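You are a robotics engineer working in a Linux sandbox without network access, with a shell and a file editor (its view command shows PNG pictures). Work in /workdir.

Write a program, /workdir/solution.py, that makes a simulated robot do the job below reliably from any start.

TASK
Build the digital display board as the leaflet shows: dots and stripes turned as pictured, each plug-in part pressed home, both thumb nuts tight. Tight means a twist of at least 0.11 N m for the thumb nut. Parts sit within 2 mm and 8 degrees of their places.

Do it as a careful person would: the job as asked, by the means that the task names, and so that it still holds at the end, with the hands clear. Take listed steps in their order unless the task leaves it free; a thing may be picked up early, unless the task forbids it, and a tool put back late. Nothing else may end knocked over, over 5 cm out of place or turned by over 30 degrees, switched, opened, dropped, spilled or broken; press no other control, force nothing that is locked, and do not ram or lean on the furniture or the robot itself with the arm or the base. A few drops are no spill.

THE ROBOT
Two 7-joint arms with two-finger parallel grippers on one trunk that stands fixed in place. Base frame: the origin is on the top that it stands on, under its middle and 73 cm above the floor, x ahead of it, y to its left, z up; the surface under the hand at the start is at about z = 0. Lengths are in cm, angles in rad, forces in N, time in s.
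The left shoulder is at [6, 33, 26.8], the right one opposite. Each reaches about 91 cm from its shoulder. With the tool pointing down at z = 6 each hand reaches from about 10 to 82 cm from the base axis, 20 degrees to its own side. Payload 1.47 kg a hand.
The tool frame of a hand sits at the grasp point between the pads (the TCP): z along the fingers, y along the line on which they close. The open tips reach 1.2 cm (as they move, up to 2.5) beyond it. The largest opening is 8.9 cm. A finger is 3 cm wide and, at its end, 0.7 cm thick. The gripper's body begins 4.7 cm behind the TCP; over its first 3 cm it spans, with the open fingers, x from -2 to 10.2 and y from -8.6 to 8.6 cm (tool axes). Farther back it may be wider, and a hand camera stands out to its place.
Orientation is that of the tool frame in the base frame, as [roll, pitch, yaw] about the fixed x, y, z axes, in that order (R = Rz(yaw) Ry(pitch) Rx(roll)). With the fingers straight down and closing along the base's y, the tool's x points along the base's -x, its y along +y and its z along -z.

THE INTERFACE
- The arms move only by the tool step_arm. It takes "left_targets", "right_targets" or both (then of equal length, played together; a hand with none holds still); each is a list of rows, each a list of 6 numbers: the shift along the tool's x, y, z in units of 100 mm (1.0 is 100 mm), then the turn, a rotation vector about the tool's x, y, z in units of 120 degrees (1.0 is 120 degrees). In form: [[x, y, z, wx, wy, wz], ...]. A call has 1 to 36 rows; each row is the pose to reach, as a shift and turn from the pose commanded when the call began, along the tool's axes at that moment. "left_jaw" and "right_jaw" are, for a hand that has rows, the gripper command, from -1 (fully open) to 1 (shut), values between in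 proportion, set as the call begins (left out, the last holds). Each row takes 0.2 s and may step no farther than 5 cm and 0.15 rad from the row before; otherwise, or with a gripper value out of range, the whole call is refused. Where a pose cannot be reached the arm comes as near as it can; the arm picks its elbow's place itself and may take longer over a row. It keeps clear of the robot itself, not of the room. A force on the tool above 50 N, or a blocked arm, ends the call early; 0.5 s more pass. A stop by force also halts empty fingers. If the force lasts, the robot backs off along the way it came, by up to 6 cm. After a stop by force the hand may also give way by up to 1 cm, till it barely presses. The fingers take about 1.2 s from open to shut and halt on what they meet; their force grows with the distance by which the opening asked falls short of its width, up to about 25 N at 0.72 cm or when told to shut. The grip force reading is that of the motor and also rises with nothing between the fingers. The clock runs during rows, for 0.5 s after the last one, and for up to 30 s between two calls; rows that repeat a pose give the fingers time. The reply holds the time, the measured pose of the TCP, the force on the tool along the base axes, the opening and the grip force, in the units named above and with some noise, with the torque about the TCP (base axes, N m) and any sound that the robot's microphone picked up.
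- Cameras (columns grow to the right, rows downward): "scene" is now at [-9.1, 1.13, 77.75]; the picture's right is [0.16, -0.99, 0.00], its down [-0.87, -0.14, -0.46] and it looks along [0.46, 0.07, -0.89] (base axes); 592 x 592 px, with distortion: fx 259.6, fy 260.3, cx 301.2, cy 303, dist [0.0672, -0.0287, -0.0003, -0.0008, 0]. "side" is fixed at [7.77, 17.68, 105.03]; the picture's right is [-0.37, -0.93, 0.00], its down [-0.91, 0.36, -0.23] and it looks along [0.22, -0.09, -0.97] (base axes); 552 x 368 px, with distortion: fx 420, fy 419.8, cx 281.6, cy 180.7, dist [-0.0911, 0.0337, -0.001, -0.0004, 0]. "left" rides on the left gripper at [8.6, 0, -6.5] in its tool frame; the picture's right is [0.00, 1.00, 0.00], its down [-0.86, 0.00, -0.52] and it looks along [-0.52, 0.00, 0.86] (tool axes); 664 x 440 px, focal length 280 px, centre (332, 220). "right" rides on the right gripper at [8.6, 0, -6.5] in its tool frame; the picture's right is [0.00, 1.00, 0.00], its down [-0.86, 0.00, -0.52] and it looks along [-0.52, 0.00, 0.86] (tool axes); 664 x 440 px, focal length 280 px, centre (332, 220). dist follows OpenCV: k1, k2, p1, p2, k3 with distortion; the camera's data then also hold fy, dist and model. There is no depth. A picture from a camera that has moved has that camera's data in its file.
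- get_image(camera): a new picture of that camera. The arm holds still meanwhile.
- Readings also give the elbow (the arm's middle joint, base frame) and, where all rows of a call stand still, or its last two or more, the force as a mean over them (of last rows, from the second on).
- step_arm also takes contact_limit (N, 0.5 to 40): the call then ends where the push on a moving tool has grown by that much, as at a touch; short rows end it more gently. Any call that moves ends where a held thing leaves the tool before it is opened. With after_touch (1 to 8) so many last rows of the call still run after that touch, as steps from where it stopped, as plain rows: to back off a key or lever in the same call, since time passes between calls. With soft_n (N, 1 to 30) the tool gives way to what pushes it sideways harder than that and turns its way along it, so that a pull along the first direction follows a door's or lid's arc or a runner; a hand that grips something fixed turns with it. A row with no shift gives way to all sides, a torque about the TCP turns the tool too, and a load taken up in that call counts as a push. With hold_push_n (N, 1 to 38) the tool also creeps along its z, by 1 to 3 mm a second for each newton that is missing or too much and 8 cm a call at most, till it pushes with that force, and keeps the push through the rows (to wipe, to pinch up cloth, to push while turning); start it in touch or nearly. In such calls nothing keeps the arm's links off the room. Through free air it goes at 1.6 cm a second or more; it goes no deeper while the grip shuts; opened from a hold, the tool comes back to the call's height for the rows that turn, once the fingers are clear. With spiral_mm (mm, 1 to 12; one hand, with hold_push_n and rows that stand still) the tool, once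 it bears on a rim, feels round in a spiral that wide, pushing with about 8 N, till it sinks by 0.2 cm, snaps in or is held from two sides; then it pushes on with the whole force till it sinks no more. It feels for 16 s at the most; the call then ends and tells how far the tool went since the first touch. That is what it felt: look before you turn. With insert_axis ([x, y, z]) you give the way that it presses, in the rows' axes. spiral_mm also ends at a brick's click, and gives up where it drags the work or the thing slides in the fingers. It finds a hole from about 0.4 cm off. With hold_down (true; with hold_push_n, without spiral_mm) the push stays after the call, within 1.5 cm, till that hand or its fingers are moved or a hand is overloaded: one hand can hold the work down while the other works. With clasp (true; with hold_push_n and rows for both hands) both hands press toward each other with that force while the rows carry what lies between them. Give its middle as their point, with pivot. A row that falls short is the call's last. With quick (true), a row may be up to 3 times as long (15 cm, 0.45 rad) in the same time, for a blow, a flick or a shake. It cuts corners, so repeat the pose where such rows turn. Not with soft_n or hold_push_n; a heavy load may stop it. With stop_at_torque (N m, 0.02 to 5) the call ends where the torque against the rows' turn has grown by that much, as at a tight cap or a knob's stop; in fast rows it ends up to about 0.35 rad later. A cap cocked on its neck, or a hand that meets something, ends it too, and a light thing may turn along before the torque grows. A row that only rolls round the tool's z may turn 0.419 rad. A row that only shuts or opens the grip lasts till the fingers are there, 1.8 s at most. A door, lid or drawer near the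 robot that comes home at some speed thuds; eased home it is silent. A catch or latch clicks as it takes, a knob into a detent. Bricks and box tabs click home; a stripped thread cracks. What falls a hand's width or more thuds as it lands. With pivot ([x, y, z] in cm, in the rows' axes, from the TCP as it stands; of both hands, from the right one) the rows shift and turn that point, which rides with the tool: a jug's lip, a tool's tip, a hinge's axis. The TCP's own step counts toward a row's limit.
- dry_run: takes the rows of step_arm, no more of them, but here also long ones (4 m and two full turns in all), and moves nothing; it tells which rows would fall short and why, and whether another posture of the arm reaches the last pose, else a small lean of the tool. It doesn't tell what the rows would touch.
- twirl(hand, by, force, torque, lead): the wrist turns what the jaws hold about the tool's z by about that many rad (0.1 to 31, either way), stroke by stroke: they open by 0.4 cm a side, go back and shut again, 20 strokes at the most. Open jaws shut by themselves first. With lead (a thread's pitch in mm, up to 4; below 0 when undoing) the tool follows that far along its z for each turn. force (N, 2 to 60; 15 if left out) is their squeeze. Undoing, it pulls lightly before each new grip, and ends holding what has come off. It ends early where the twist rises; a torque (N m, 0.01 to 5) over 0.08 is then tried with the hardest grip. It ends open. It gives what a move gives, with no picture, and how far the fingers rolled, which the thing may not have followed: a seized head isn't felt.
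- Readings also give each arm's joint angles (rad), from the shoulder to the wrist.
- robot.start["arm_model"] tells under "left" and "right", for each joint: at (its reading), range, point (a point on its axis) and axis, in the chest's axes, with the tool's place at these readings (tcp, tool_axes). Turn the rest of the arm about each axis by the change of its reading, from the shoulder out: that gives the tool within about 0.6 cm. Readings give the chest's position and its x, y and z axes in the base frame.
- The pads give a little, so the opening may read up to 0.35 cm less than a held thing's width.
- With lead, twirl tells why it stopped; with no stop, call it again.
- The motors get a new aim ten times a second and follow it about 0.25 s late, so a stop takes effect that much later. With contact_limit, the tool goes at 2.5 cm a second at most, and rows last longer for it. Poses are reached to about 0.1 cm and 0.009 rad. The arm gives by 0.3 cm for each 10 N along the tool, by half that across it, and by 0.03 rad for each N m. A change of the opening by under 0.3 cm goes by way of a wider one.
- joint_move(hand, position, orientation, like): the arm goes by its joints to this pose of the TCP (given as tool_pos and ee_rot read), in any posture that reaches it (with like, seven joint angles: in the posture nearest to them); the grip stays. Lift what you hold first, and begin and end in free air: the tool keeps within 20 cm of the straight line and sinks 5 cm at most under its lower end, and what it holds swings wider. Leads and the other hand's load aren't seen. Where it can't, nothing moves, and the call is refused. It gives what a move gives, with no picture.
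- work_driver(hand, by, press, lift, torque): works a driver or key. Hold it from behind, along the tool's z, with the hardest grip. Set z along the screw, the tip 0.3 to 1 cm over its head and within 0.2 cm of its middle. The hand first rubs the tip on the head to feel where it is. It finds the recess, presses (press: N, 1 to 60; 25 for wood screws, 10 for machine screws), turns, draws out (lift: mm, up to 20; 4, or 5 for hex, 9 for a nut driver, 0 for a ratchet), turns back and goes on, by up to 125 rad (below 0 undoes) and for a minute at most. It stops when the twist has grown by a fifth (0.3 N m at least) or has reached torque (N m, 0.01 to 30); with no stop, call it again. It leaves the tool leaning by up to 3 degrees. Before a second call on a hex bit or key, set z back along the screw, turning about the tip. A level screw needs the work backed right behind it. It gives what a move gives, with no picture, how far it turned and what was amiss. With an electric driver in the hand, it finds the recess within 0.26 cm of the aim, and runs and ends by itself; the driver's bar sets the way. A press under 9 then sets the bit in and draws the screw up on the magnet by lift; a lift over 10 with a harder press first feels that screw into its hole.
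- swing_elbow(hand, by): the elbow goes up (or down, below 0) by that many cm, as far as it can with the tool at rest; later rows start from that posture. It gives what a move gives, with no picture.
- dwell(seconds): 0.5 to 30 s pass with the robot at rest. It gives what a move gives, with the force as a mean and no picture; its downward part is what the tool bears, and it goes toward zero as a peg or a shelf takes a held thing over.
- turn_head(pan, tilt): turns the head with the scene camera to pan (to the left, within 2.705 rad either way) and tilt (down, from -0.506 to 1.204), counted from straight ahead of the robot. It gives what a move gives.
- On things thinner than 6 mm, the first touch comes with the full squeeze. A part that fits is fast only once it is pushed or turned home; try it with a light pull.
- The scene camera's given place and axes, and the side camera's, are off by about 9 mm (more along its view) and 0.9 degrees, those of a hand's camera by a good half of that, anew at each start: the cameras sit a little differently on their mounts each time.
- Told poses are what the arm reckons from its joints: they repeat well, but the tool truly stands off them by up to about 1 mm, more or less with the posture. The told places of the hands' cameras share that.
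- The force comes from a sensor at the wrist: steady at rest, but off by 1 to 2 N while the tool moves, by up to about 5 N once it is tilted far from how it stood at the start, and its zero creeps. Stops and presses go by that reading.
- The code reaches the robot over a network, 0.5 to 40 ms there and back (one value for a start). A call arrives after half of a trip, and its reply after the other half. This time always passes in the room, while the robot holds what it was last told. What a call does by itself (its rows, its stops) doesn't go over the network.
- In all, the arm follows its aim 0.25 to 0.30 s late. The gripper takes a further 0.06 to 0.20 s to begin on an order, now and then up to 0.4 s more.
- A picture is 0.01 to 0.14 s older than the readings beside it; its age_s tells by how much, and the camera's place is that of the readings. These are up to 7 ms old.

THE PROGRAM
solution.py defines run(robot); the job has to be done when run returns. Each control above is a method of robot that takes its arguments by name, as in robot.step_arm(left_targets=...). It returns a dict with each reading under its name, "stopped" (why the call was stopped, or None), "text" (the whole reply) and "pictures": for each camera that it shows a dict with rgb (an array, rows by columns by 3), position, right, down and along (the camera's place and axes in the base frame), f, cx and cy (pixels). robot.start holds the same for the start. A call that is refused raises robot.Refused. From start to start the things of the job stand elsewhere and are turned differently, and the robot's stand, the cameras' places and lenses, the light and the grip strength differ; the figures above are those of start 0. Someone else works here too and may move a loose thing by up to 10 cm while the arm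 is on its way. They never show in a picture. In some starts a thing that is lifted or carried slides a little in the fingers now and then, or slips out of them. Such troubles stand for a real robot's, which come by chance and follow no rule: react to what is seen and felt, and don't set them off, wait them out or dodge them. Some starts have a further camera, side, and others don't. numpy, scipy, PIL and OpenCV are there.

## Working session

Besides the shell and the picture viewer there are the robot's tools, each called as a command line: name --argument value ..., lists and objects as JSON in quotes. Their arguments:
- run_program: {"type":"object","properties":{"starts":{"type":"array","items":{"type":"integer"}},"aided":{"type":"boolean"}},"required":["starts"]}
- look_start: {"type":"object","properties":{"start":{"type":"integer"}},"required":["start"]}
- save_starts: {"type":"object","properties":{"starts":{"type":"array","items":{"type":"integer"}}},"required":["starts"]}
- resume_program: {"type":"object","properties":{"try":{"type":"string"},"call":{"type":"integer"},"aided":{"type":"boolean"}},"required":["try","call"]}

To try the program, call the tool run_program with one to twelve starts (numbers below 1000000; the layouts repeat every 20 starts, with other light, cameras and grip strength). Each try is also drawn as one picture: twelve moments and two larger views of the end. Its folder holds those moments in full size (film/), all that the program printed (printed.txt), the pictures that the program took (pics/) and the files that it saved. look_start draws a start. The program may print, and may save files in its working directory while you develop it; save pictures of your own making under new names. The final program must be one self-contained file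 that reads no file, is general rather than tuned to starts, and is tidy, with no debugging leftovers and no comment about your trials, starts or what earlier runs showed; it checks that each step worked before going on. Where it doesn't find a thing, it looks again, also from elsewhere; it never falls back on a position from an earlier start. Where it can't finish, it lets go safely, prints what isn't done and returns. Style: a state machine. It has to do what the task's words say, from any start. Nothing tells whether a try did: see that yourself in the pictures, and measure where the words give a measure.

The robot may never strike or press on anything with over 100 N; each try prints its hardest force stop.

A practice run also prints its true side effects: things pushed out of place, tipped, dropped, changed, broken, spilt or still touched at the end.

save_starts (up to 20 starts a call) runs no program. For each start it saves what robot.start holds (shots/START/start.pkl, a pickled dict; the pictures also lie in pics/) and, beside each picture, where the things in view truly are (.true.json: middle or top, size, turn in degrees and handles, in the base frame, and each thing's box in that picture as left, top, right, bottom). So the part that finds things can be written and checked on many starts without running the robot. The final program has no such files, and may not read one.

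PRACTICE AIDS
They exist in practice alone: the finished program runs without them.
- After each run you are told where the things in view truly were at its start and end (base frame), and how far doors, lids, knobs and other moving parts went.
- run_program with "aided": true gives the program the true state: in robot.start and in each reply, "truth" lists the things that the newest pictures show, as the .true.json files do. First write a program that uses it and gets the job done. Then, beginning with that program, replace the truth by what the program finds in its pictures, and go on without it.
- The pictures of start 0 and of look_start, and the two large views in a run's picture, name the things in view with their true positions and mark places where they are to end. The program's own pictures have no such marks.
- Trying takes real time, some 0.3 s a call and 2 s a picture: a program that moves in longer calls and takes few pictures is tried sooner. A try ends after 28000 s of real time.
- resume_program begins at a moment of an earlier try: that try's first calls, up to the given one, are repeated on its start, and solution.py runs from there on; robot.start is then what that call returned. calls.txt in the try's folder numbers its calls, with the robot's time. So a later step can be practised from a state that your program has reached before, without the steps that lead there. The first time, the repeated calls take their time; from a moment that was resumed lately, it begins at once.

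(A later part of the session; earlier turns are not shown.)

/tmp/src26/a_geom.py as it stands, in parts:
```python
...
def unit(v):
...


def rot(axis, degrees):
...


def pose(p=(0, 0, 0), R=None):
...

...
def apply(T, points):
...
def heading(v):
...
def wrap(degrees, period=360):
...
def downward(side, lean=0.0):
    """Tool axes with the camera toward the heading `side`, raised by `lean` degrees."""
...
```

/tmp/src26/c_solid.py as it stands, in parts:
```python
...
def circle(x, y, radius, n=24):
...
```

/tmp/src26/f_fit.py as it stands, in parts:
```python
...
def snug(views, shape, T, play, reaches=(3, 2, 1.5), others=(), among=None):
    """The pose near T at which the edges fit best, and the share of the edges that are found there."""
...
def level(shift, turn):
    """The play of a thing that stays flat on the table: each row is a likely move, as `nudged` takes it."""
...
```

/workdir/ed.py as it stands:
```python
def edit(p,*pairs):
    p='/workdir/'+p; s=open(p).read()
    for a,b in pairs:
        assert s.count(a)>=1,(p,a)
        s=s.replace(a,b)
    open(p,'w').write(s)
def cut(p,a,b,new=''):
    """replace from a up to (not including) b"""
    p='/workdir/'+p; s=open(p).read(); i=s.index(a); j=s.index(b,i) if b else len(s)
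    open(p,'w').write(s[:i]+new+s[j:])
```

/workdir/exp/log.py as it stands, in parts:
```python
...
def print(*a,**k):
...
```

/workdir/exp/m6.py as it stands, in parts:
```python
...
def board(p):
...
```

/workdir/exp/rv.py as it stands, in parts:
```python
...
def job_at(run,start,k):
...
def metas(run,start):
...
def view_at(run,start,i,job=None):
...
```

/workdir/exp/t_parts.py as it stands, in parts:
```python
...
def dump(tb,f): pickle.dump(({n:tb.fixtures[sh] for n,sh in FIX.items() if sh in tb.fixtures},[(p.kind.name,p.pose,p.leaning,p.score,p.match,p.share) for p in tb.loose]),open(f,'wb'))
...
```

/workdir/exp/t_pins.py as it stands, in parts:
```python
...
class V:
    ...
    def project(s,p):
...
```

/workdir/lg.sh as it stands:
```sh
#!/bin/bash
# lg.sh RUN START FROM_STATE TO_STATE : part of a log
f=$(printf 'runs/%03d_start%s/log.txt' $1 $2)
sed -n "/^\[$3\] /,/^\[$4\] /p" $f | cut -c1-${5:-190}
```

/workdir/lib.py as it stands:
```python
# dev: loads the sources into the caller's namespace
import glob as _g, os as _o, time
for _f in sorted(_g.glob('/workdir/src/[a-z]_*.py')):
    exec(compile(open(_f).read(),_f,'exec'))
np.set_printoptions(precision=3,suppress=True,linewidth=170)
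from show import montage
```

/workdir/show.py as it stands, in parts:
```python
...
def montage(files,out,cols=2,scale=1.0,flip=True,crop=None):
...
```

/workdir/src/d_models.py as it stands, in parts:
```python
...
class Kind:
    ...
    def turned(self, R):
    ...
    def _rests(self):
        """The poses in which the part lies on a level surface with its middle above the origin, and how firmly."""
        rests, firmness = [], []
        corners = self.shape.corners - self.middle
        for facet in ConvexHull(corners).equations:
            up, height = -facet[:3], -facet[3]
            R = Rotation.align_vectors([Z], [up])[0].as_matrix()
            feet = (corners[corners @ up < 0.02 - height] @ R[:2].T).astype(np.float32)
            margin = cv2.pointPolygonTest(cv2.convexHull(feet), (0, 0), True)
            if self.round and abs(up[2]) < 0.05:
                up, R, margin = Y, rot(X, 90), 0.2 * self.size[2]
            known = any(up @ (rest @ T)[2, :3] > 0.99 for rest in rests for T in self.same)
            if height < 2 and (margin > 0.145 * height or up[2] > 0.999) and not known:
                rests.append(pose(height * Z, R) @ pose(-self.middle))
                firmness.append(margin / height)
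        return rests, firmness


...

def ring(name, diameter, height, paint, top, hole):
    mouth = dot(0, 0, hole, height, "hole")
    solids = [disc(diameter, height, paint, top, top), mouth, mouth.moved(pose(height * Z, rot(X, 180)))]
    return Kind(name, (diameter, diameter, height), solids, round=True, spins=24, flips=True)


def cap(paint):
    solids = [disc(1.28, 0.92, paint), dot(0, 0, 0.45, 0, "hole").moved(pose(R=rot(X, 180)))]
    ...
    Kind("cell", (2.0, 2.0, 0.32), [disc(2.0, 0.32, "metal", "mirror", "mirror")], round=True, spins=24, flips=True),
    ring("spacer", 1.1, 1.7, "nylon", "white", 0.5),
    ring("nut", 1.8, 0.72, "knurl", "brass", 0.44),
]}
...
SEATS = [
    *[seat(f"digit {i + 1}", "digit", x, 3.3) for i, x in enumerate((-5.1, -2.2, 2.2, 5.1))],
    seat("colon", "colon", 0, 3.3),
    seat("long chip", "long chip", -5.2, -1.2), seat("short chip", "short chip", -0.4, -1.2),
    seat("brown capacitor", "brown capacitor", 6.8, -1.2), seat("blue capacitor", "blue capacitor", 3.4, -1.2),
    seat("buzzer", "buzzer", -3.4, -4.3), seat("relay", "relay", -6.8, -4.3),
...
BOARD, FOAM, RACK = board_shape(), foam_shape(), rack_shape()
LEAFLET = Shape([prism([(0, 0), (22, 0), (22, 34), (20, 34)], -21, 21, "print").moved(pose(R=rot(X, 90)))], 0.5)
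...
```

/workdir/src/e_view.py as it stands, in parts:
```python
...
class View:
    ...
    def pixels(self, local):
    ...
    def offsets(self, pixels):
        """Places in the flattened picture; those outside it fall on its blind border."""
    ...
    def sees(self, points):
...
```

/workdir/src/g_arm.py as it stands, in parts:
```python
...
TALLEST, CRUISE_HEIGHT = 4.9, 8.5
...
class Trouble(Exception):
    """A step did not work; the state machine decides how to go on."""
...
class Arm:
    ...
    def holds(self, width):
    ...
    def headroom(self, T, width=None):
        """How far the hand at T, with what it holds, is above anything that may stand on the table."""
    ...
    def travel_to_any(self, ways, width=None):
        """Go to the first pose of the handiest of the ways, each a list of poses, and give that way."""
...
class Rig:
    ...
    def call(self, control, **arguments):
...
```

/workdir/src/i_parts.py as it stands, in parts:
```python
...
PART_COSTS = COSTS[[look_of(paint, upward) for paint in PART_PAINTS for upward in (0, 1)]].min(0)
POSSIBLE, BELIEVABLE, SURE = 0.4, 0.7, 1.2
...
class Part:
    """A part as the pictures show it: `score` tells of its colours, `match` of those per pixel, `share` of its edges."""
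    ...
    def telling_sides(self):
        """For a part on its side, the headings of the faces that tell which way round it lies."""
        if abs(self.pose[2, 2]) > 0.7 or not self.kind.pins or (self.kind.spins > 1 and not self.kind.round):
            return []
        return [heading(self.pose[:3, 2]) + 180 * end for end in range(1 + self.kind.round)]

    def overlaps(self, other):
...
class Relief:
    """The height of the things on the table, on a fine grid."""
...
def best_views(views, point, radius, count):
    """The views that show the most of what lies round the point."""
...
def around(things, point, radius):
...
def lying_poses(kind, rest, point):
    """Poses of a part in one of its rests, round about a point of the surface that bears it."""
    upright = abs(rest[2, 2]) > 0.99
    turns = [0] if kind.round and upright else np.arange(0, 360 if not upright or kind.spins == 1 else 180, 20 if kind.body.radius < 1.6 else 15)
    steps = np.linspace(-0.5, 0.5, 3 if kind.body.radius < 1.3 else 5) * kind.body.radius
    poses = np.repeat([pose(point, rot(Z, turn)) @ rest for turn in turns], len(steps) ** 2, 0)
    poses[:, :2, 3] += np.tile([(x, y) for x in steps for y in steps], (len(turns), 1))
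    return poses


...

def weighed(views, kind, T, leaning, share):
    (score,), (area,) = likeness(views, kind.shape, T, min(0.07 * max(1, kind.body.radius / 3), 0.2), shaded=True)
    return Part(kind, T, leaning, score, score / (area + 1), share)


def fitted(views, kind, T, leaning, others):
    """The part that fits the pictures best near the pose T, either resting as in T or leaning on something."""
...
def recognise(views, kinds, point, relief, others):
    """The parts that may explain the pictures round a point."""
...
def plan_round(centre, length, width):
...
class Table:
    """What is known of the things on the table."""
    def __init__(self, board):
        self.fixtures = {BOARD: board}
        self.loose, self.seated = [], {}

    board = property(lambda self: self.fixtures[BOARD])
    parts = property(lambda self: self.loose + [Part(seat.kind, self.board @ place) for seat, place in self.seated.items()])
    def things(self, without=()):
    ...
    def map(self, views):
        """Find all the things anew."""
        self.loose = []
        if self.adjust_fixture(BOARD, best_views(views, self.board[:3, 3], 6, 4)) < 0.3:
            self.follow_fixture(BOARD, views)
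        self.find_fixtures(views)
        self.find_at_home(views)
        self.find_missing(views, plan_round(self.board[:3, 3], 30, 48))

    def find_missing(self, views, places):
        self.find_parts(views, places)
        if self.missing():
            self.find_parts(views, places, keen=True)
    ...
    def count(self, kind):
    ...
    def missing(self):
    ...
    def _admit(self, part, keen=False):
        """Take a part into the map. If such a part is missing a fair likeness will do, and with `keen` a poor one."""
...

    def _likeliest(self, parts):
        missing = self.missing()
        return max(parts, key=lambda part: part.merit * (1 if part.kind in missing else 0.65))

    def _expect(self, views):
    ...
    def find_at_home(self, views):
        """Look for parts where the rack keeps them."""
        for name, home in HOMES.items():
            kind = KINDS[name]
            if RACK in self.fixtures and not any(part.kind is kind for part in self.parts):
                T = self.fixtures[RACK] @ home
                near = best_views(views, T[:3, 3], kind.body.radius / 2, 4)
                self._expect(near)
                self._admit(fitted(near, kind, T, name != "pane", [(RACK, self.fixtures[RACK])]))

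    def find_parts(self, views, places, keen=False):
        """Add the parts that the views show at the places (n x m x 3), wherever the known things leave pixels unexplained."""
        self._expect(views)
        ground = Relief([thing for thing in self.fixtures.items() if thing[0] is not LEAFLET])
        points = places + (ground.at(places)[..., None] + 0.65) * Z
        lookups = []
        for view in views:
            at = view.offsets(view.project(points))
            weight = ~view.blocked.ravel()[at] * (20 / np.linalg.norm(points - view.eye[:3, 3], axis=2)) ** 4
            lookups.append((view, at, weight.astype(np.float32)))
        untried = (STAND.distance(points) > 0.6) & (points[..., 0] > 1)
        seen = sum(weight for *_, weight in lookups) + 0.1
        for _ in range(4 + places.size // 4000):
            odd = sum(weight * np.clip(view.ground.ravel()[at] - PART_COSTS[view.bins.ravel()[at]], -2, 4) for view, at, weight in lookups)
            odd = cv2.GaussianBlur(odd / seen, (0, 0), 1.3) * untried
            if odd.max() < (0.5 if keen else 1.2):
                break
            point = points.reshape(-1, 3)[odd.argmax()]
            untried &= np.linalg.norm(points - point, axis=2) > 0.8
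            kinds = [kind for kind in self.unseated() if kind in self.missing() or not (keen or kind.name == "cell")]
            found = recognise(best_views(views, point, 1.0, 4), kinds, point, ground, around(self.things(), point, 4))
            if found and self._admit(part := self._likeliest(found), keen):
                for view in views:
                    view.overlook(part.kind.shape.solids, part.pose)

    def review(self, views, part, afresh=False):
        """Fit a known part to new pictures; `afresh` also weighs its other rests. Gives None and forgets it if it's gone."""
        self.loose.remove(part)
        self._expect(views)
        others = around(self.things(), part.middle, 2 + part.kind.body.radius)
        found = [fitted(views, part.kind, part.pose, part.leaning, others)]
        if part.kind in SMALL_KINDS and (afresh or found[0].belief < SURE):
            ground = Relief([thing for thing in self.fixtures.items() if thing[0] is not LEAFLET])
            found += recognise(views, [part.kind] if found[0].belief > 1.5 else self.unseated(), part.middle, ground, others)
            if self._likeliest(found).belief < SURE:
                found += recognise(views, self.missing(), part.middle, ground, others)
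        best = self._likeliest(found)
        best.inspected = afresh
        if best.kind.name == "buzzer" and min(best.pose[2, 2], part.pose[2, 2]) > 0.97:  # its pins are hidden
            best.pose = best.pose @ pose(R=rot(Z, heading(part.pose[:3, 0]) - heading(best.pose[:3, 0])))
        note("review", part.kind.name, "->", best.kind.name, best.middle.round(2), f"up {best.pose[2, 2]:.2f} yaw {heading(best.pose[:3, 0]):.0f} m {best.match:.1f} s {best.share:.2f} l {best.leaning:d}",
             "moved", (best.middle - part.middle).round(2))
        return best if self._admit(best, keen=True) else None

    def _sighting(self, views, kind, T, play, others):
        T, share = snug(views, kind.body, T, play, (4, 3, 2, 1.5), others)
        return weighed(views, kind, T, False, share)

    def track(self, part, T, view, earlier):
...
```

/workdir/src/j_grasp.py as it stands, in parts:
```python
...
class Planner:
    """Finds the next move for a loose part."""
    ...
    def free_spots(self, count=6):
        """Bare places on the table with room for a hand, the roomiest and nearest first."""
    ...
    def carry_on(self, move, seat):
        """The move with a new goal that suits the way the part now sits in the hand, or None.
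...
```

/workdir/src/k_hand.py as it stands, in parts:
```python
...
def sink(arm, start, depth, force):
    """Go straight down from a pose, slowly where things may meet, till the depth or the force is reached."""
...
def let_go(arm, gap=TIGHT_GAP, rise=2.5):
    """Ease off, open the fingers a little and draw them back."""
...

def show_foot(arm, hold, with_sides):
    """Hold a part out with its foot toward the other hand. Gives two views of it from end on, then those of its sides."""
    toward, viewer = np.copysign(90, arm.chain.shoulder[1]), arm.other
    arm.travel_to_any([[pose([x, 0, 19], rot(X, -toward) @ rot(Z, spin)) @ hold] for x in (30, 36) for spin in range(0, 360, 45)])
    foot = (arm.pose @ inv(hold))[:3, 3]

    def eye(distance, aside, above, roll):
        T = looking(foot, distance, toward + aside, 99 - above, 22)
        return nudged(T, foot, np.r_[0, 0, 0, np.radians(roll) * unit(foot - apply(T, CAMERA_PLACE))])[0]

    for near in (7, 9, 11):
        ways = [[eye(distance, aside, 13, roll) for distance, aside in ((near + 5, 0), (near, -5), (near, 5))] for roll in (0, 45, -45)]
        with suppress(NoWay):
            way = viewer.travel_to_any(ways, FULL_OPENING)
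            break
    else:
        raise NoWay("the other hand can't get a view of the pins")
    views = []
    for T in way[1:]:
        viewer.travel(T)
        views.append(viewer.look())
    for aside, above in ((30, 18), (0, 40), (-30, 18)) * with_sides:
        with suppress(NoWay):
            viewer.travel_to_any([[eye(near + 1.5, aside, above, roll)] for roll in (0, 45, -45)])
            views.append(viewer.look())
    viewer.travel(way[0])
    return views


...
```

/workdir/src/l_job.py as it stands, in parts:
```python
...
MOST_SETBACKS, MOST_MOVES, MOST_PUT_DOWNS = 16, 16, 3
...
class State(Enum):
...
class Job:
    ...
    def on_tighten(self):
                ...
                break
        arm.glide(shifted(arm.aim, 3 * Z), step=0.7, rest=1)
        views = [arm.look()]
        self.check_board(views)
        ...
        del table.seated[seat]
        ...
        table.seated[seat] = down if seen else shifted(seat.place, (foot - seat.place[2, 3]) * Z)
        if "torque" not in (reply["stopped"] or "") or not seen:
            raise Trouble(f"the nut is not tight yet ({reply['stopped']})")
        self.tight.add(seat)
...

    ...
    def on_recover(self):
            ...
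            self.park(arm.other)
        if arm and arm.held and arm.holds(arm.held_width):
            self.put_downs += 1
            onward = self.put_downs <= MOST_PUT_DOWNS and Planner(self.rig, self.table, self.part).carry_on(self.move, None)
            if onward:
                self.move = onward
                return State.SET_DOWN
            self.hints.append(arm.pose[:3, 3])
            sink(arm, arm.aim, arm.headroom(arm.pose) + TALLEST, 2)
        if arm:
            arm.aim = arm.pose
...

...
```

View /workdir/v/m1.png

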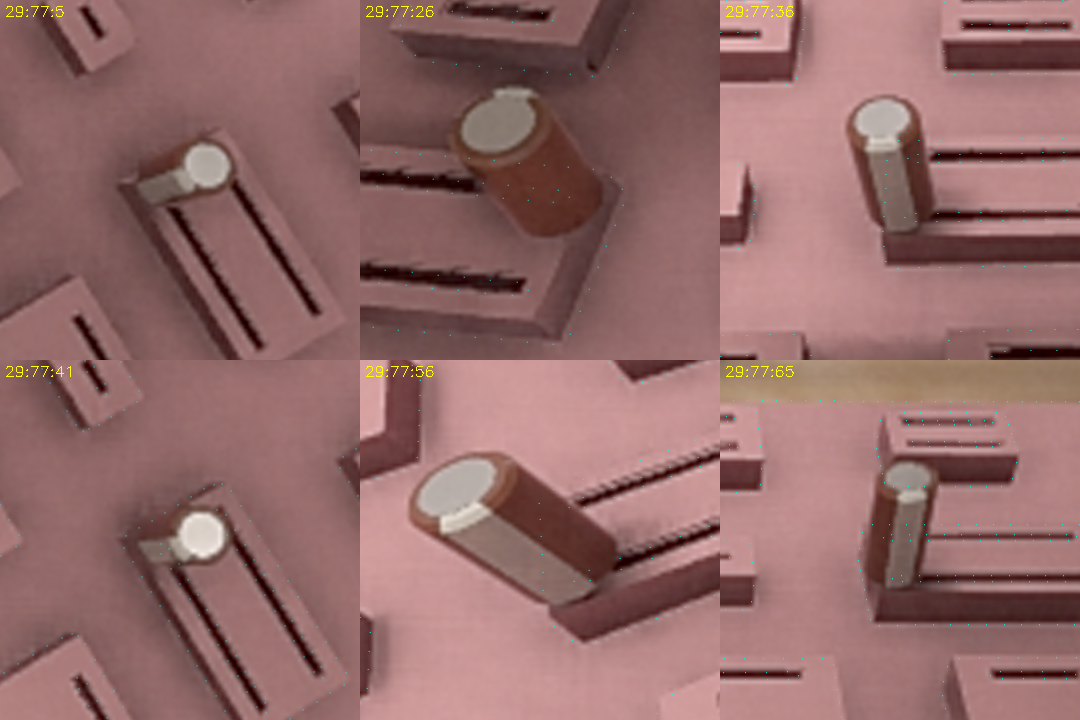

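View /workdir/v/m.png

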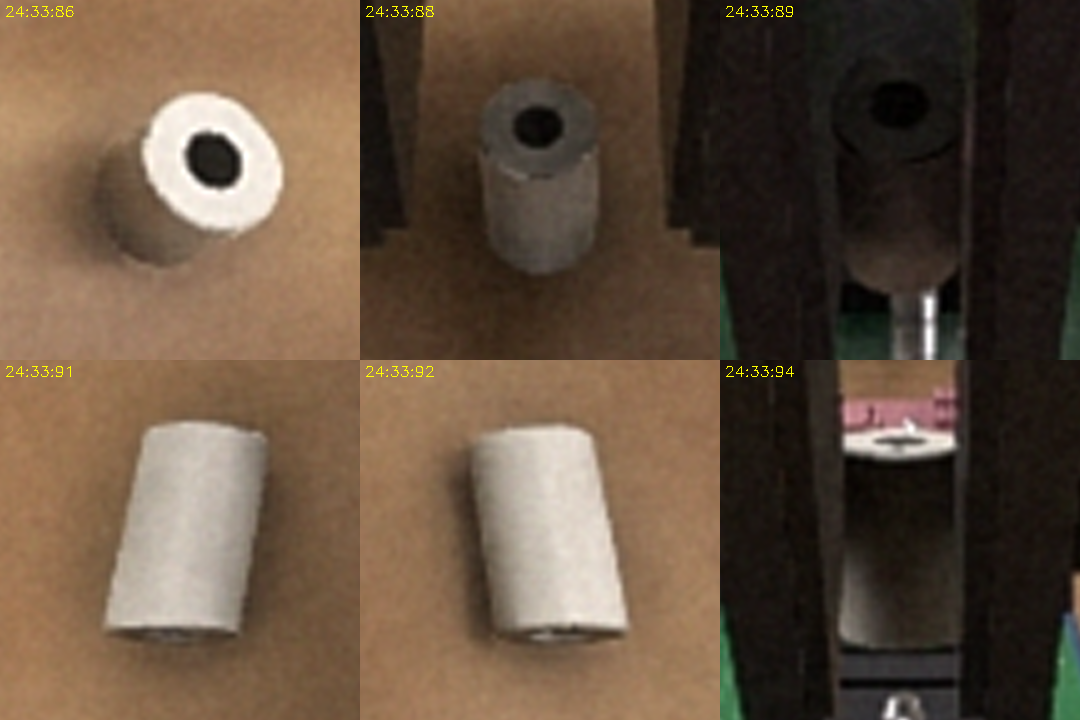

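```bash
cd /workdir; cat > /tmp/a.py <<'E'
from rv import *
import lib
M=metas(29,77); p=np.array([34.7,27.5,2.2]); job=job_at(29,77,71)
ids=[i for i,m in enumerate(M) if m['state']==70]; V=[view_at(29,77,i,job)[1] for i in ids]; print(ids)
t=job.table; t._expect(V)
places=plan_round(p,3,3)
ground=Relief([th for th in t.fixtures.items() if th[0] is not LEAFLET])
for h in (0.65,1.0,1.4):
    points=places+(ground.at(places)[...,None]+h)*Z
    L=[]
    for view in V:
        at=view.offsets(view.project(points)); w=~view.blocked.ravel()[at]*(20/np.linalg.norm(points-view.eye[:3,3],axis=2))**4; L.append((view,at,w.astype('f4')))
    seen=sum(w for *_,w in L)+.1
    odd=sum(w*np.clip(v.ground.ravel()[at]-PART_COSTS[v.bins.ravel()[at]],-2,4) for v,at,w in L)
    odd=cv2.GaussianBlur(odd/seen,(0,0),1.3); q=points.reshape(-1,3)[odd.argmax()]; print(h,odd.max(),q)
    vs=best_views(V,q,1.0,4)
    for f in recognise(vs,t.missing(),q,ground,around(t.things(),q,4)): print('   ',len(vs),f.kind.name,f.middle.round(2),f.pose[2,2].round(2),f.leaning,round(f.match,2),round(f.share,2),round(f.merit))
ims=[]
for v in best_views(V,p,1,3):
    g=np.clip(v.ground.astype('f4')-PART_COSTS[v.bins],-2,4); c=tuple(map(float,v.project(p)))
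    ims+= [cv2.resize(cv2.getRectSubPix(x,(80,80),c),None,fx=4,fy=4,interpolation=0) for x in (v.rgb[:,:,::-1].copy(),cv2.cvtColor(((g+2)*42).astype('u1'),8))]
montage(ims,'v/m.png',4,1,False)
E
./py /tmp/a.py
```

```text
[75, 76, 77, 78, 79, 80, 81, 82, 83, 84, 85, 86]
0.65 1.3161144 [34.7  27.5   2.25]
    3 brown capacitor [34.77 27.49  2.33] 1.0 False 1.04 0.57 1350
    3 brown capacitor [34.73 27.46  2.35] 0.99 True 1.45 0.61 1666
    3 brown capacitor [34.75 27.46  2.33] 0.99 True 1.34 0.61 1539
1.0 1.639194 [34.7 27.5  2.6]
    3 brown capacitor [34.78 27.5   2.33] 1.0 False 0.99 0.56 1277
    3 brown capacitor [34.76 27.47  2.36] 0.99 True 1.3 0.61 1483
    3 brown capacitor [34.75 27.46  2.36] 0.99 True 1.39 0.61 1594
1.4 1.8812693 [34.95 27.5   3.  ]
    3 brown capacitor [34.77 27.47  2.33] 1.0 False 1.12 0.56 1446
    3 brown capacitor [34.75 27.47  2.36] 0.99 True 1.3 0.61 1488
    3 brown capacitor [34.75 27.46  2.35] 0.99 True 1.37 0.62 1579
```

View /workdir/v/m.png

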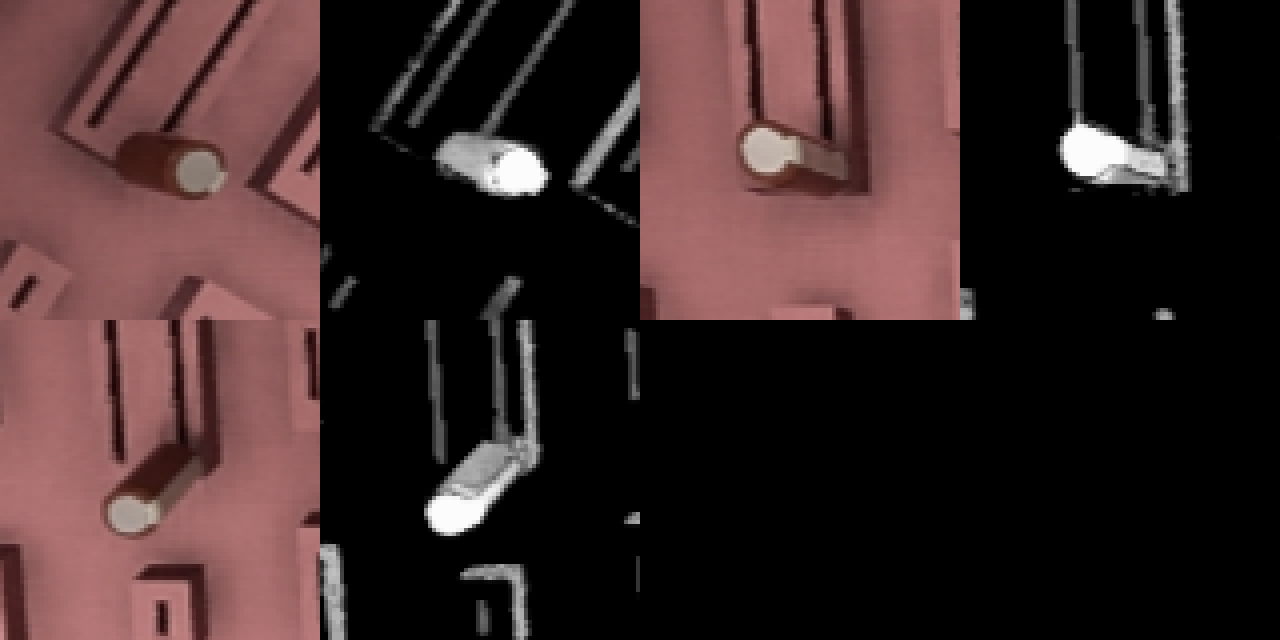

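```bash
cd /workdir; cat > /tmp/a.py <<'E'
from rv import *
import lib
M=metas(29,77); p=np.array([34.7,27.5,2.2]); job=job_at(29,77,70)
ids=[i for i,m in enumerate(M) if m['state']==70]; V=[view_at(29,77,i,job)[1] for i in ids]
t=job.table
_a=Table._admit
def adm(s,part,keen=False):
    r=_a(s,part,keen); print('  ',keen,part.kind.name,part.middle.round(1),part.leaning,round(part.match,2),round(part.share,2),r); return r
Table._admit=adm
t.map(V); print(t.missing() and [k.name for k in t.missing()], t.fixtures[RACK][:3,3], t.board[:3,3])
E
./py /tmp/a.py; grep -n '^\[' runs/029_start77/log.txt | sed -n '58,68p' | cut -c1-100; tail -22 runs/029_start77/log.txt | grep '^\[\|!!\|review' | cut -c1-150; grep -c SURVEY runs/029_start77/log.txt
```

```text
   False pane [ 31.5 -28.1   2.1] False 5.02 0.65 True
   False fuse [ 22.6 -26.    2.1] True 5.79 0.64 True
   False cell [ 21.2 -30.8   2.3] True 1.82 0.45 True
   False buzzer [22.1 33.3  1. ] False 4.73 0.85 True
   False nut [ 39.6 -22.4   0.4] False 3.49 0.67 True
   False blue capacitor [35.3 38.3  0.6] False 3.78 0.66 True
   False yellow cap [43.4 -2.6  0.5] False 3.85 0.71 True
   False spacer [ 23.9 -17.3   1.8] False 5.49 0.76 True
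   False relay [23.3 24.7  1.3] False 3.46 0.74 True
   False nut [ 53.5 -25.3   0.4] False 4.75 0.67 True
   False spacer [47.2 -2.9  0.8] False 4.9 0.57 True
   False red cap [ 22.1 -34.8   1.5] False 3.5 0.86 True
   False brown capacitor [ 2.  39.8  0.5] False 2.04 0.04 False
   False brown capacitor [ 3.4 40.5  0.5] False 2.06 0.0 False
   False brown capacitor [ 21.4 -34.7   0.7] True 0.47 0.16 False
   False brown capacitor [ 4.2 41.1  0.5] False 2.04 0.0 False
   False brown capacitor [ 23.1 -34.8   2.3] False 0.74 0.28 False
   False brown capacitor [ 4.3 41.1  0.5] False 2.03 0.0 False
   False brown capacitor [ 4.4 41.1  0.5] False 2.02 0.01 False
   False brown capacitor [ 4.1 41.   0.5] False 2.01 0.0 False
   False brown capacitor [ 4.  40.9  0.5] False 2.0 0.0 False
   False fuse [34.1 36.6  2.4] True 0.62 0.35 False
   False brown capacitor [ 5.4 41.7  0.5] False 1.81 0.0 False
   False fuse [ 5.2 40.1  1.6] False 2.72 0.0 False
   False brown capacitor [ 3.  40.2  0.5] False 2.06 0.0 False
   False fuse [1.7 5.4 1.6] False 1.43 0.02 False
   False fuse [ 5.2 40.1  1.6] False 2.72 0.0 False
   False brown capacitor [35.  37.1  0.9] True 0.75 0.24 False
   True brown capacitor [ 2.3 39.9  0.5] False 2.12 0.01 False
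   True brown capacitor [ 3.4 40.3  0.5] False 2.05 0.0 False
   True brown capacitor [ 21.4 -34.7   0.8] True 0.46 0.13 False
   True brown capacitor [ 23.  -34.7   2.2] True 0.8 0.25 False
   True brown capacitor [ 4.4 41.2  0.5] False 2.03 0.01 False
   True brown capacitor [ 23.1 -34.8   2.3] False 0.85 0.25 False
   True brown capacitor [ 4.3 41.2  0.5] False 2.03 0.01 False
   True brown capacitor [ 3.9 40.9  0.5] False 2.04 0.0 False
   True brown capacitor [ 4.1 41.   0.5] False 2.02 0.01 False
   True brown capacitor [ 4.7 41.3  0.5] False 2.01 0.01 False
   True brown capacitor [35.  37.1  1. ] True 0.7 0.32 False
   True brown capacitor [ 5.  41.2  0.5] False 1.83 0.0 False
   True brown capacitor [ 4.3 41.1  0.5] False 2.0 0.01 False
   True brown capacitor [ 3.3 40.3  0.5] False 2.04 0.0 False
   True brown capacitor [2.2 4.9 0.5] False 0.69 0.03 False
   True brown capacitor [ 5.1 41.2  0.5] False 1.89 0.0 False
   True brown capacitor [35.  36.9  1. ] True 1.18 0.31 False
   True brown capacitor [ 3.3 40.6  0.5] False 2.06 0.0 False
   True brown capacitor [ 4.5 40.6  0.5] False 1.91 0.0 False
   True brown capacitor [ 22.6 -26.1   1.5] True 0.6 0.4 False
   True brown capacitor [ 5.5 40.7  0.5] False 1.82 0.0 False
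   True brown capacitor [ 4.5 41.2  0.5] False 1.98 0.0 False
   True brown capacitor [ 8.7 38.6  0.5] False 0.26 0.27 False
   True brown capacitor [ 5.3 -0.3  1.3] False 0.06 0.59 False
   True brown capacitor [ 4.8 40.9  0.5] False 1.9 0.0 False
   True brown capacitor [ 5.3 40.5  1.3] False 1.68 0.0 False
   True brown capacitor [ 31.1 -22.7   1.6] True 0.34 0.44 False
['brown capacitor'] [ 27.427 -26.949   0.   ] [33.017  2.188  0.   ]
333:[57] call 248 SEAT long chip 
344:[58] call 256 VERIFY long chip 
346:[59] call 257 CHOOSE long chip 
347:[60] call 257 INSPECT short chip 
353:[61] call 261 PLAN short chip 
354:[62] call 261 PICK short chip left cost 2.1 w 1.0 gap 0.45 -153/0/0 > 90/0/0 seats=True at [45.9
363:[63] call 268 SEAT short chip 
376:[64] call 278 VERIFY short chip 
378:[65] call 279 CHOOSE short chip 
379:[66] call 279 SEARCH brown capacitor 
381:[67] call 279 RECOVER brown capacitor 
  . review brown capacitor -> fuse [ 21.14 -31.57   2.25] up 0.06 yaw -17 m 0.5 s 0.23 l 1 moved [-0.39 -0.7  -0.05]
[170] call 704 CHOOSE brown capacitor 
[171] call 704 SEARCH brown capacitor 
[172] call 708 CHOOSE brown capacitor 
[173] call 708 INSPECT brown capacitor 
  . review brown capacitor -> fuse [ 21.25 -31.5    1.87] up 0.49 yaw 165 m 0.5 s 0.19 l 1 moved [-0.17 -0.37  0.37]
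[174] call 712 CHOOSE brown capacitor 
[175] call 712 FINISH brown capacitor 
!! Not done: brown capacitor, blue capacitor, buzzer, relay, fuse, cell, red cap, yellow cap, left spacer, right spacer, pane, left nut, right nut
4
```

```bash
cd /workdir; cat > /tmp/a.py <<'E'
from rv import *
import lib
M=metas(29,77); p=np.array([34.7,27.5,2.2]); job=job_at(29,77,70)
ids=[i for i,m in enumerate(M) if m['state']==70]; V=[view_at(29,77,i,job)[1] for i in ids]
t=job.table
_r=lib.recognise; tried=[]
def rec(views,kinds,point,*a):
    r=_r(views,kinds,point,*a); tried.append(point); print(point[:2].round(0).astype(int).tolist(),end=' '); return r
lib.recognise=rec
t.map(V); print(len(tried))
print([i for i,m in enumerate(M) if m['state']==73])
E
./py /tmp/a.py; cat exp/lib.py | head -20;  ./lg.sh 29 77 73 74
```

```text
[22, 33] [40, -23] [35, 39] [44, -3] [24, -17] [23, 25] [53, -25] [47, -3] [23, -35] [3, 40] [4, 41] [21, -34] [22, -33] [5, 41] [23, -34] [23, -20] [25, -35] [24, -35] [6, 42] [6, 41] [5, 40] [6, 41] [35, 37] [23, -33] [23, -18] [24, -35] [22, -33] [23, -19] [6, 42] [6, 40] [35, 27] [26, -36] [4, 40] [23, -21] [23, -19] [24, -33] [26, -35] [3, 5] [7, 41] [36, 37] [3, 40] [4, 41] [21, -34] [22, -33] [23, -34] [5, 41] [23, -20] [25, -35] [24, -35] [6, 42] [6, 41] [5, 40] [6, 41] [35, 37] [23, -33] [23, -18] [24, -35] [22, -33] [23, -19] [6, 42] [6, 40] [35, 27] [26, -36] [4, 40] [23, -21] [23, -19] [24, -33] [26, -35] [3, 5] [7, 41] [36, 37] [25, -35] [3, 41] [21, -33] [22, -32] [4, 5] [23, -22] [20, -35] [24, -34] [7, 42] [23, -26] [8, 40] [22, -32] [34, 36] [23, -17] [20, -34] [26, 9] [4, 42] [24, -19] [24, -18] [27, 24] [6, 2] [35, 28] [9, 39] [36, -21] [6, -1] [7, 43] [25, -34] [26, -6] [22, -20] [27, -35] [24, -23] [24, -20] [22, -21] [42, 21] [5, 4] [26,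 0] [8, 41] [31, -23] [27, 25] [29, 37] [25, -24] [24, -25] 113
[87, 88]
[73] call 308 INSPECT brown capacitor 
   #309 550 jo r0 dq=0.04 p=[25.06,-7.6,15.34] F=[0.7,0.9,0.5] w=0.0  
   #310 552 jo r0 dq=0.03 p=[27.0,-17.39,14.68] F=[0.3,1.0,0.3] w=0.0  
   #311 553 jo r0 dq=0.01 p=[27.06,-29.55,10.95] F=[-0.1,0.9,0.2] w=0.0  
   #312 556 st r4 jaw=-1.0 p=[27.02,-29.53,7.28] F=[0.2,1.0,0.3] w=8.88  
   #313 pic 87 right e=[-0.05 -0.01 -0.02] [1 0 4]
   #314 557 st r4  p=[27.07,-38.5,7.35] F=[0.4,0.8,0.3] w=8.88  
   #315 pic 88 right e=[0.   0.02 0.05] [-2 -2 -6]
  . review cell -> cell [ 20.53 -34.32  -0.38] up -0.79 yaw 150 m 1.0 s 0.24 l 1 moved [-0.77 -0.3  -1.5 ]
[74] call 315 CHOOSE brown capacitor cat: exp/lib.py: No such file or directory
```

```bash
cd /workdir; ./py exp/see.py 29:77:87 29:77:88 -w 110 -k 3 -c 2 -a 21.2,-31.8,2
```

```text
(no output)
```

View /workdir/v/m.png

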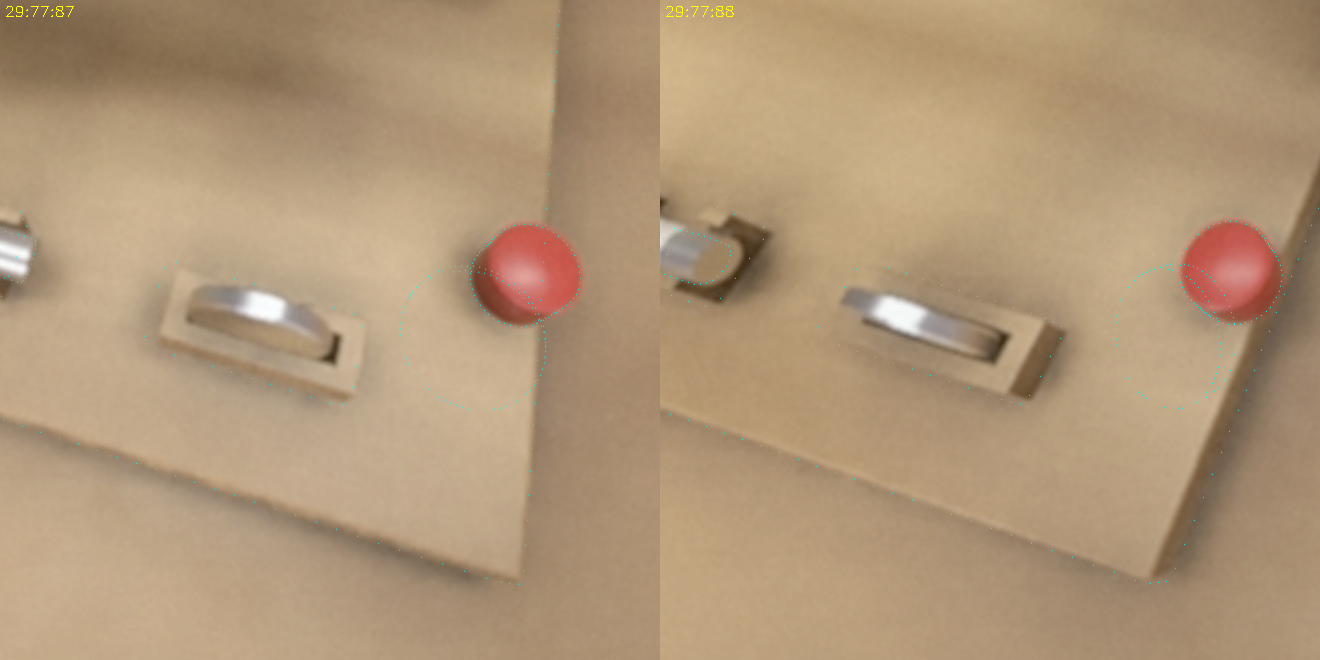

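```bash
cd /workdir; grep -h 'not tight' runs/02[4-9]*/log.txt | sort | uniq -c; cat > /tmp/e.py <<'E'
import sys; sys.path.insert(0,'/workdir')
from ed import *
edit('src/d_models.py',
("up, R, margin = Y, rot(X, 90), 0.2 * self.size[2]","up, R, margin = Y, rot(X, 90), 0.3 * self.size[2]"),
("def ring(name, diameter, height, paint, top, hole):","def ring(name, diameter, height, paint, top, hole, flips):"),
("solids, round=True, spins=24, flips=True)\n\n\ndef cap","solids, round=True, spins=24, flips=flips)\n\n\ndef cap"),
('''"white", 0.5),
    ring("nut", 1.8, 0.72, "knurl", "brass", 0.44),''','''"white", 0.5, flips=True),
    ring("nut", 1.8, 0.72, "knurl", "brass", 0.44, flips=False),  # its faces look alike, but only one takes the thread'''))
edit('src/i_parts.py',
('''        if abs(self.pose[2, 2]) > 0.7 or not self.kind.pins or (self.kind.spins > 1 and not self.kind.round):
            return []
        return [heading(self.pose[:3, 2]) + 180 * end for end in range(1 + self.kind.round)]
''','''        if abs(self.pose[2, 2]) > 0.7 or self.kind.flips or (self.kind.spins > 1 and not self.kind.round):
            return []
        return [heading(self.pose[:3, 2]) + 180 * end for end in range(1 + self.kind.round)]

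    def flip(self):
        self.pose = self.pose @ self.kind.turned(rot(X, 180))
'''),
('''    upright = abs(rest[2, 2]) > 0.99
    turns = [0] if kind.round and upright else np.arange(0, 360 if not upright or kind.spins == 1 else 180, 20 if kind.body.radius < 1.6 else 15)
    steps = np.linspace(-0.5, 0.5, 3 if kind.body.radius < 1.3 else 5) * kind.body.radius
''','''    upright = abs(rest[2, 2]) > 0.99
    turns = np.arange(0, 360 if not upright or kind.spins == 1 else 180, 20 if kind.body.radius < 1.6 else 15)
    steps = np.linspace(-0.5, 0.5, 3 if kind.body.radius < 1.3 else 5) * kind.body.radius
    if kind.round and upright:
        turns, steps = range(0, 360 // kind.spins, 90), np.linspace(-0.75, 0.75, 7)
'''),
('''def weighed(''','''def hole_side(views, part):
    """Above 0 if a cap's hole shows at the end where its pose has it, below 0 if at the other."""
    core = np.vstack([circle(0, 0, radius, 12) for radius in (0.05, 0.11, 0.17)])
    total = 0.0
    for view in views:
        facing = unit(view.eye[:3, 3] - part.middle) @ part.pose[:3, 2]
        shade, end = np.log(view.smooth[..., 0].ravel() + 15.0), part.kind.size[2] * (facing > 0)
        inner, rim = (shade[view.offsets(view.project(apply(part.pose, np.c_[points, np.full(len(points), end)])))] for points in (core, circle(0, 0, 0.42, 12)))
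        total -= facing ** 3 * np.clip(np.median(rim) - np.quantile(inner, 0.2) - 0.3, -0.3, 0.3)
    return total


def weighed('''),
("        self.loose, self.seated = [], {}\n","        self.loose, self.seated = [], {}\n        self.blanks = []  # where a closer look found nothing\n"),
('''        self.find_at_home(views)
        self.find_missing(views, plan_round(self.board[:3, 3], 30, 48))

    def find_missing(self, views, places):
''','''        self.find_missing(views, plan_round(self.board[:3, 3], 30, 48))

    def find_missing(self, views, places):
        self.find_at_home(views)
'''),
('''    def _likeliest(self, parts):
        missing = self.missing()
        return max(parts, key=lambda part: part.merit * (1 if part.kind in missing else 0.65))
''','''    def _likeliest(self, parts, upward=Z):
        """The best of the parts that may explain the same pixels. A nut is taken to have its top toward `upward`."""
        missing = self.missing()
        best = max(parts, key=lambda part: part.merit * (1 if part.kind in missing else 0.65))
        if best.kind.name == "nut" and best.pose[:3, 2] @ upward < 0:
            best.flip()
        return best
'''),
('''            if RACK in self.fixtures and not any(part.kind is kind for part in self.parts):
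                T = self.fixtures[RACK] @ home
                near = best_views(views, T[:3, 3], kind.body.radius / 2, 4)
                self._expect(near)
                self._admit(fitted(near, kind, T, name != "pane", [(RACK, self.fixtures[RACK])]))
''','''            if RACK in self.fixtures and not self.count(kind):
                T, rack, leaning = self.fixtures[RACK] @ home, [(RACK, self.fixtures[RACK])], name != "pane"
                near = best_views(views, T[:3, 3], kind.body.radius / 2, 4)
                self._expect(near)
                found = fitted(near, kind, T, leaning, rack), self._sighting(near, kind, T, level(0.15, 0.03), rack, leaning)
                self._admit(self._likeliest(found), keen=leaning)
'''),
('''            if found and self._admit(part := self._likeliest(found), keen):
''','''            part = found and self._likeliest(found)
            if part and (part.belief > SURE or all(np.linalg.norm(part.middle - blank) > 1.2 for blank in self.blanks)) and self._admit(part, keen):
'''),
('''        best = self._likeliest(found)
        best.inspected = afresh
''','''        best = self._likeliest(found, part.pose[:3, 2] if part.kind.name == "nut" else Z)
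        best.inspected = afresh
        if best.kind.name.endswith(" cap") and hole_side(views, best) < 0:
            best.flip()
'''),
('''        return best if self._admit(best, keen=True) else None

    def _sighting(self, views, kind, T, play, others):
        T, share = snug(views, kind.body, T, play, (4, 3, 2, 1.5), others)
        return weighed(views, kind, T, False, share)
''','''        if self._admit(best, keen=True):
            return best
        self.blanks += [part.middle] * afresh
        return None

    def _sighting(self, views, kind, T, play, others, leaning=False):
        T, share = snug(views, kind.body, T, play, (4, 3, 2, 1.5), others)
        return weighed(views, kind, T, leaning, share)
'''))
edit('src/l_job.py',
('''        if "torque" not in (reply["stopped"] or "") or not seen:
''','''        if not reply["stopped"]:
            table.loose.append(Part(kind, table.board @ table.seated.pop(seat) @ kind.turned(rot(X, 180)), True, match=SURE, share=1))
            raise Trouble("the nut spins without taking the thread, so it is to be turned over")
        if "torque" not in reply["stopped"] or not seen:
'''),
('''        if arm and arm.held and arm.holds(arm.held_width):
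            self.put_downs += 1
            onward = self.put_downs <= MOST_PUT_DOWNS and Planner(self.rig, self.table, self.part).carry_on(self.move, None)
            if onward:
                self.move = onward
                return State.SET_DOWN
            self.hints.append(arm.pose[:3, 3])
            sink(arm, arm.aim, arm.headroom(arm.pose) + TALLEST, 2)
''','''        if arm and arm.held and arm.opening > 0.12:
            self.put_downs += 1 if arm.holds(arm.held_width) else MOST_PUT_DOWNS + 1
            planner = Planner(self.rig, self.table, self.part)
            onward = self.put_downs <= MOST_PUT_DOWNS and planner.carry_on(self.move, None)
            if onward:
                self.move = onward
                return State.SET_DOWN
            self.hints.append(empty_hand(arm, planner.free_spots(2)))
'''))
edit('src/k_hand.py',
('''def show_foot(''','''def empty_hand(arm, spots):
    """Set down whatever is between the fingers, at one of the spots if the arm gets there. Tells where."""
    arm.held_width = arm.opening
    with suppress(NoWay):
        arm.travel_to_any([[pose(spot + height * Z, downward(side)) for height in (11, 3)] for spot in spots for side in range(0, 360, 90)])
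    sink(arm, arm.aim, arm.headroom(arm.pose) + TALLEST + 1, 2)
    let_go(arm, 1.2)
    return arm.pose[:3, 3]


def show_foot('''))
E
python3 /tmp/e.py; ls exp/ lib* ; cat exp/yaws.py; cat exp/t_parts.py | head -40
```

```text
     12 !! right nut: the nut is not tight yet (None)
lib.py

exp/:
ba0.pkl
ba0.py
cal.pkl
cal_old.pkl
col0.py
cr.py
data.py
dmap.py
e1.py
e2.py
e3.py
e4.py
e5.py
e6.py
e7.py
e8.py
fix0.pkl
fix1.pkl
fix10.pkl
fix11.pkl
fix12.pkl
fix13.pkl
fix14.pkl
fix15.pkl
fix16.pkl
fix17.pkl
fix18.pkl
fix19.pkl
fix2.pkl
fix3.pkl
fix4.pkl
fix5.pkl
fix6.pkl
fix7.pkl
fix8.pkl
fix9.pkl
gmm.py
held_err.py
hist0.npz
hist1.npz
hist10.npz
hist11.npz
hist12.npz
hist13.npz
hist14.npz
hist15.npz
hist16.npz
hist17.npz
hist18.npz
hist19.npz
hist2.npz
hist3.npz
hist4.npz
hist5.npz
hist6.npz
hist7.npz
hist8.npz
hist9.npz
kin0.py
kin1.py
kin2.py
learn.py
lib0.py
log.py
m1.py
m2.py
m3.py
m4.py
m5.py
m6.py
meas.py
mk_seat_set.py
o.py
o_probe.py
or1.py
or2.py
or3.py
or4.py
parts0.pkl
parts1.pkl
parts10.pkl
parts11.pkl
parts12.pkl
parts13.pkl
parts14.pkl
parts15.pkl
parts16.pkl
parts17.pkl
parts18.pkl
parts19.pkl
parts2.pkl
parts3.pkl
parts4.pkl
parts5.pkl
parts6.pkl
parts7.pkl
parts8.pkl
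parts9.pkl
pins_data.py
plib.py
probe.py
pushes.py
q.py
rv.py
seats.pkl
see.py
shows.py
t.py
t_31.py
t_41.py
t_47.py
t_b.py
t_board.py
t_board2.py
t_cal.py
t_cal2.py
t_col.py
t_dot.py
t_fing.py
t_fing2.py
t_fix.py
t_hand.py
t_mouth.py
t_p2.py
t_p3.py
t_parts.py
t_pins.py
t_plan.py
t_probe.py
t_rb.py
t_ref.py
t_rev.py
t_see.py
t_why.py
table0.pkl
table1.pkl
table10.pkl
table11.pkl
table12.pkl
table13.pkl
table14.pkl
table15.pkl
table16.pkl
table17.pkl
table18.pkl
table19.pkl
table2.pkl
table3.pkl
table4.pkl
table5.pkl
table6.pkl
table7.pkl
table8.pkl
table9.pkl
tb0.pkl
tb1.pkl
yaws.py
from rv import *
import sys
run=int(sys.argv[1])
for d in sorted(glob.glob(f'runs/{run:03d}_start*')):
    s=int(d.split('start')[1]); ms=metas(run,s); tr={}
    for m in ms:
        for t in m['truth'] or []:
            if 'capacitor' in t['name'] and abs(t['centre'][2]-(3.0 if 'blue' in t['name'] else 2.7))<.15 and t['tilt']<10:
                l=tr.setdefault(t['name'][:5],[]); e=(t['yaw'],t['tilt'])
                if not l or l[-1][1:]!=e: l.append((m['state'],*e))
    print(s,tr)
from data import *
import sys
NAME={'digit module':'digit','colon module':'colon','orange relay':'relay','buzzer module':'buzzer','white fuse':'fuse','coin cell':'cell','white spacer':'spacer','red window pane':'pane'}
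def short(n): return NAME.get(n) or ('nut' if 'nut' in n else 'red cap' if 'red' in n else 'yellow cap' if 'yellow' in n else n)
FIX={'leaflet':LEAFLET,'board':BOARD,'foam':FOAM,'rack':RACK}
def dump(tb,f): pickle.dump(({n:tb.fixtures[sh] for n,sh in FIX.items() if sh in tb.fixtures},[(p.kind.name,p.pose,p.leaning,p.score,p.match,p.share) for p in tb.loose]),open(f,'wb'))
def undump(f):
    fx,ps=pickle.load(open(f,'rb')); tb=Table(fx['board']); tb.fixtures={FIX[n]:T for n,T in fx.items()}; tb.loose=[Part(KINDS[p[0]],*p[1:]) for p in ps]; return tb
if __name__=='__main__':
  for s in map(int,sys.argv[1:]):
    rig,st,V,B=calibrated(s); t=time.time(); tb=Table(B); tb.find_fixtures(V); tb.find_at_home(V); tb.find_missing(V,plan_round(B[:3,3],30,48)); P=tb.loose; dump(tb,f'exp/table{s}.pkl')
    TT=all_truth(V); line=[]; used=set()
    for x in TT:
        c=np.array(x['centre']); d=[np.linalg.norm(apply(p.pose,p.kind.shape.centre)-c) for p in P]; i=int(np.argmin(d)); p=P[i]; n=short(x['name'])
        if d[i]>1.5: line.append(f'MISS {n} {c}'); continue
        used.add(i); tilt=angle_between(p.pose[:3,2],Z); bad=p.kind.name!=n or d[i]>.35
        if n not in('fuse','cell','spacer','nut'):
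            bad|=abs(tilt-x['tilt'])>12 or (x['tilt']<60 and n not in('buzzer','red cap','yellow cap') and abs(wrap(heading(p.pose[:3,0])-x['yaw'],360/p.kind.spins))>12)
        if bad: line.append(f"{n}->{p.kind.name} d={d[i]:.1f} t={x['tilt']}/{tilt:.0f} y={x['yaw']}/{heading(p.pose[:3,0]):.0f} m={p.match:.1f} s={p.share:.2f} {p.leaning:d}")
    small=('nut','red cap','yellow cap')
    print(s,round(time.time()-t),'s',f'min b{min(P[i].belief for i in used):.1f}','|',' | '.join(line),' extra:',' | '.join(f'{p.kind.name} {p.middle[0]:.0f},{p.middle[1]:.0f} m{p.match:.1f} s{p.share:.2f}' for i,p in enumerate(P) if i not in used and not (p.kind.name in small and p.belief>1)),[int(sum(p.kind.name==n and p.belief>1 for p in P)) for n in small],flush=True)
```

```bash
cd /workdir; python3 - <<'E'
from ed import *
edit('src/l_job.py',('''        if arm and arm.held and arm.opening > 0.12:
''','''        self.rig.call("dwell", seconds=1.5)
        if arm and arm.held and arm.opening > 0.12:
'''))
E
cat lib.py | head; cat > exp/mk_stripe.py <<'E'
from rv import *
import re
out=[]
for d in sorted(glob.glob('runs/02[69]_*')):
    run,s=map(int,re.findall(r'\d+',d)); ms=metas(run,s); tr={}; n=0
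    for i,m in enumerate(ms):
        for t in m['truth'] or []:
            if 'capacitor' in t['name'] and abs(t['centre'][2]-(3.0 if 'blue' in t['name'] else 2.7))<.15 and t['tilt']<10 and m['state']>3:
                e=np.array(m['position'])-t['centre']
                if np.linalg.norm(e)<15 and abs(wrap(heading(e)-90))<40 and np.hypot(*e[:2])>0.45*np.linalg.norm(e):
                    job,v=view_at(run,s,i); seat=next(x for x in SEATS if x.label==t['name'])
                    if seat in job.table.seated and v.sees(np.array([t['centre']]))[0]: out.append((run,s,i,t['name'],t['yaw'],t['tilt'])); n+=1
    print(run,s,n,end='; ')
pickle.dump(out,open('/tmp/stripe.pkl','wb'))
E
./py exp/mk_stripe.py
```

```text
# dev: loads the sources into the caller's namespace
import glob as _g, os as _o, time
for _f in sorted(_g.glob('/workdir/src/[a-z]_*.py')):
    exec(compile(open(_f).read(),_f,'exec'))
np.set_printoptions(precision=3,suppress=True,linewidth=170)
from show import montage
26 120 14; 26 41 7; 26 47 0; 26 48 10; 26 51 10; 26 52 0; 26 57 0; 26 59 0; 29 62 0; 29 63 29; 29 64 13; 29 65 19; 29 66 10; 29 69 2; 29 70 7; 29 73 8; 29 74 10; 29 75 4; 29 77 0; 29 79 13; 
```

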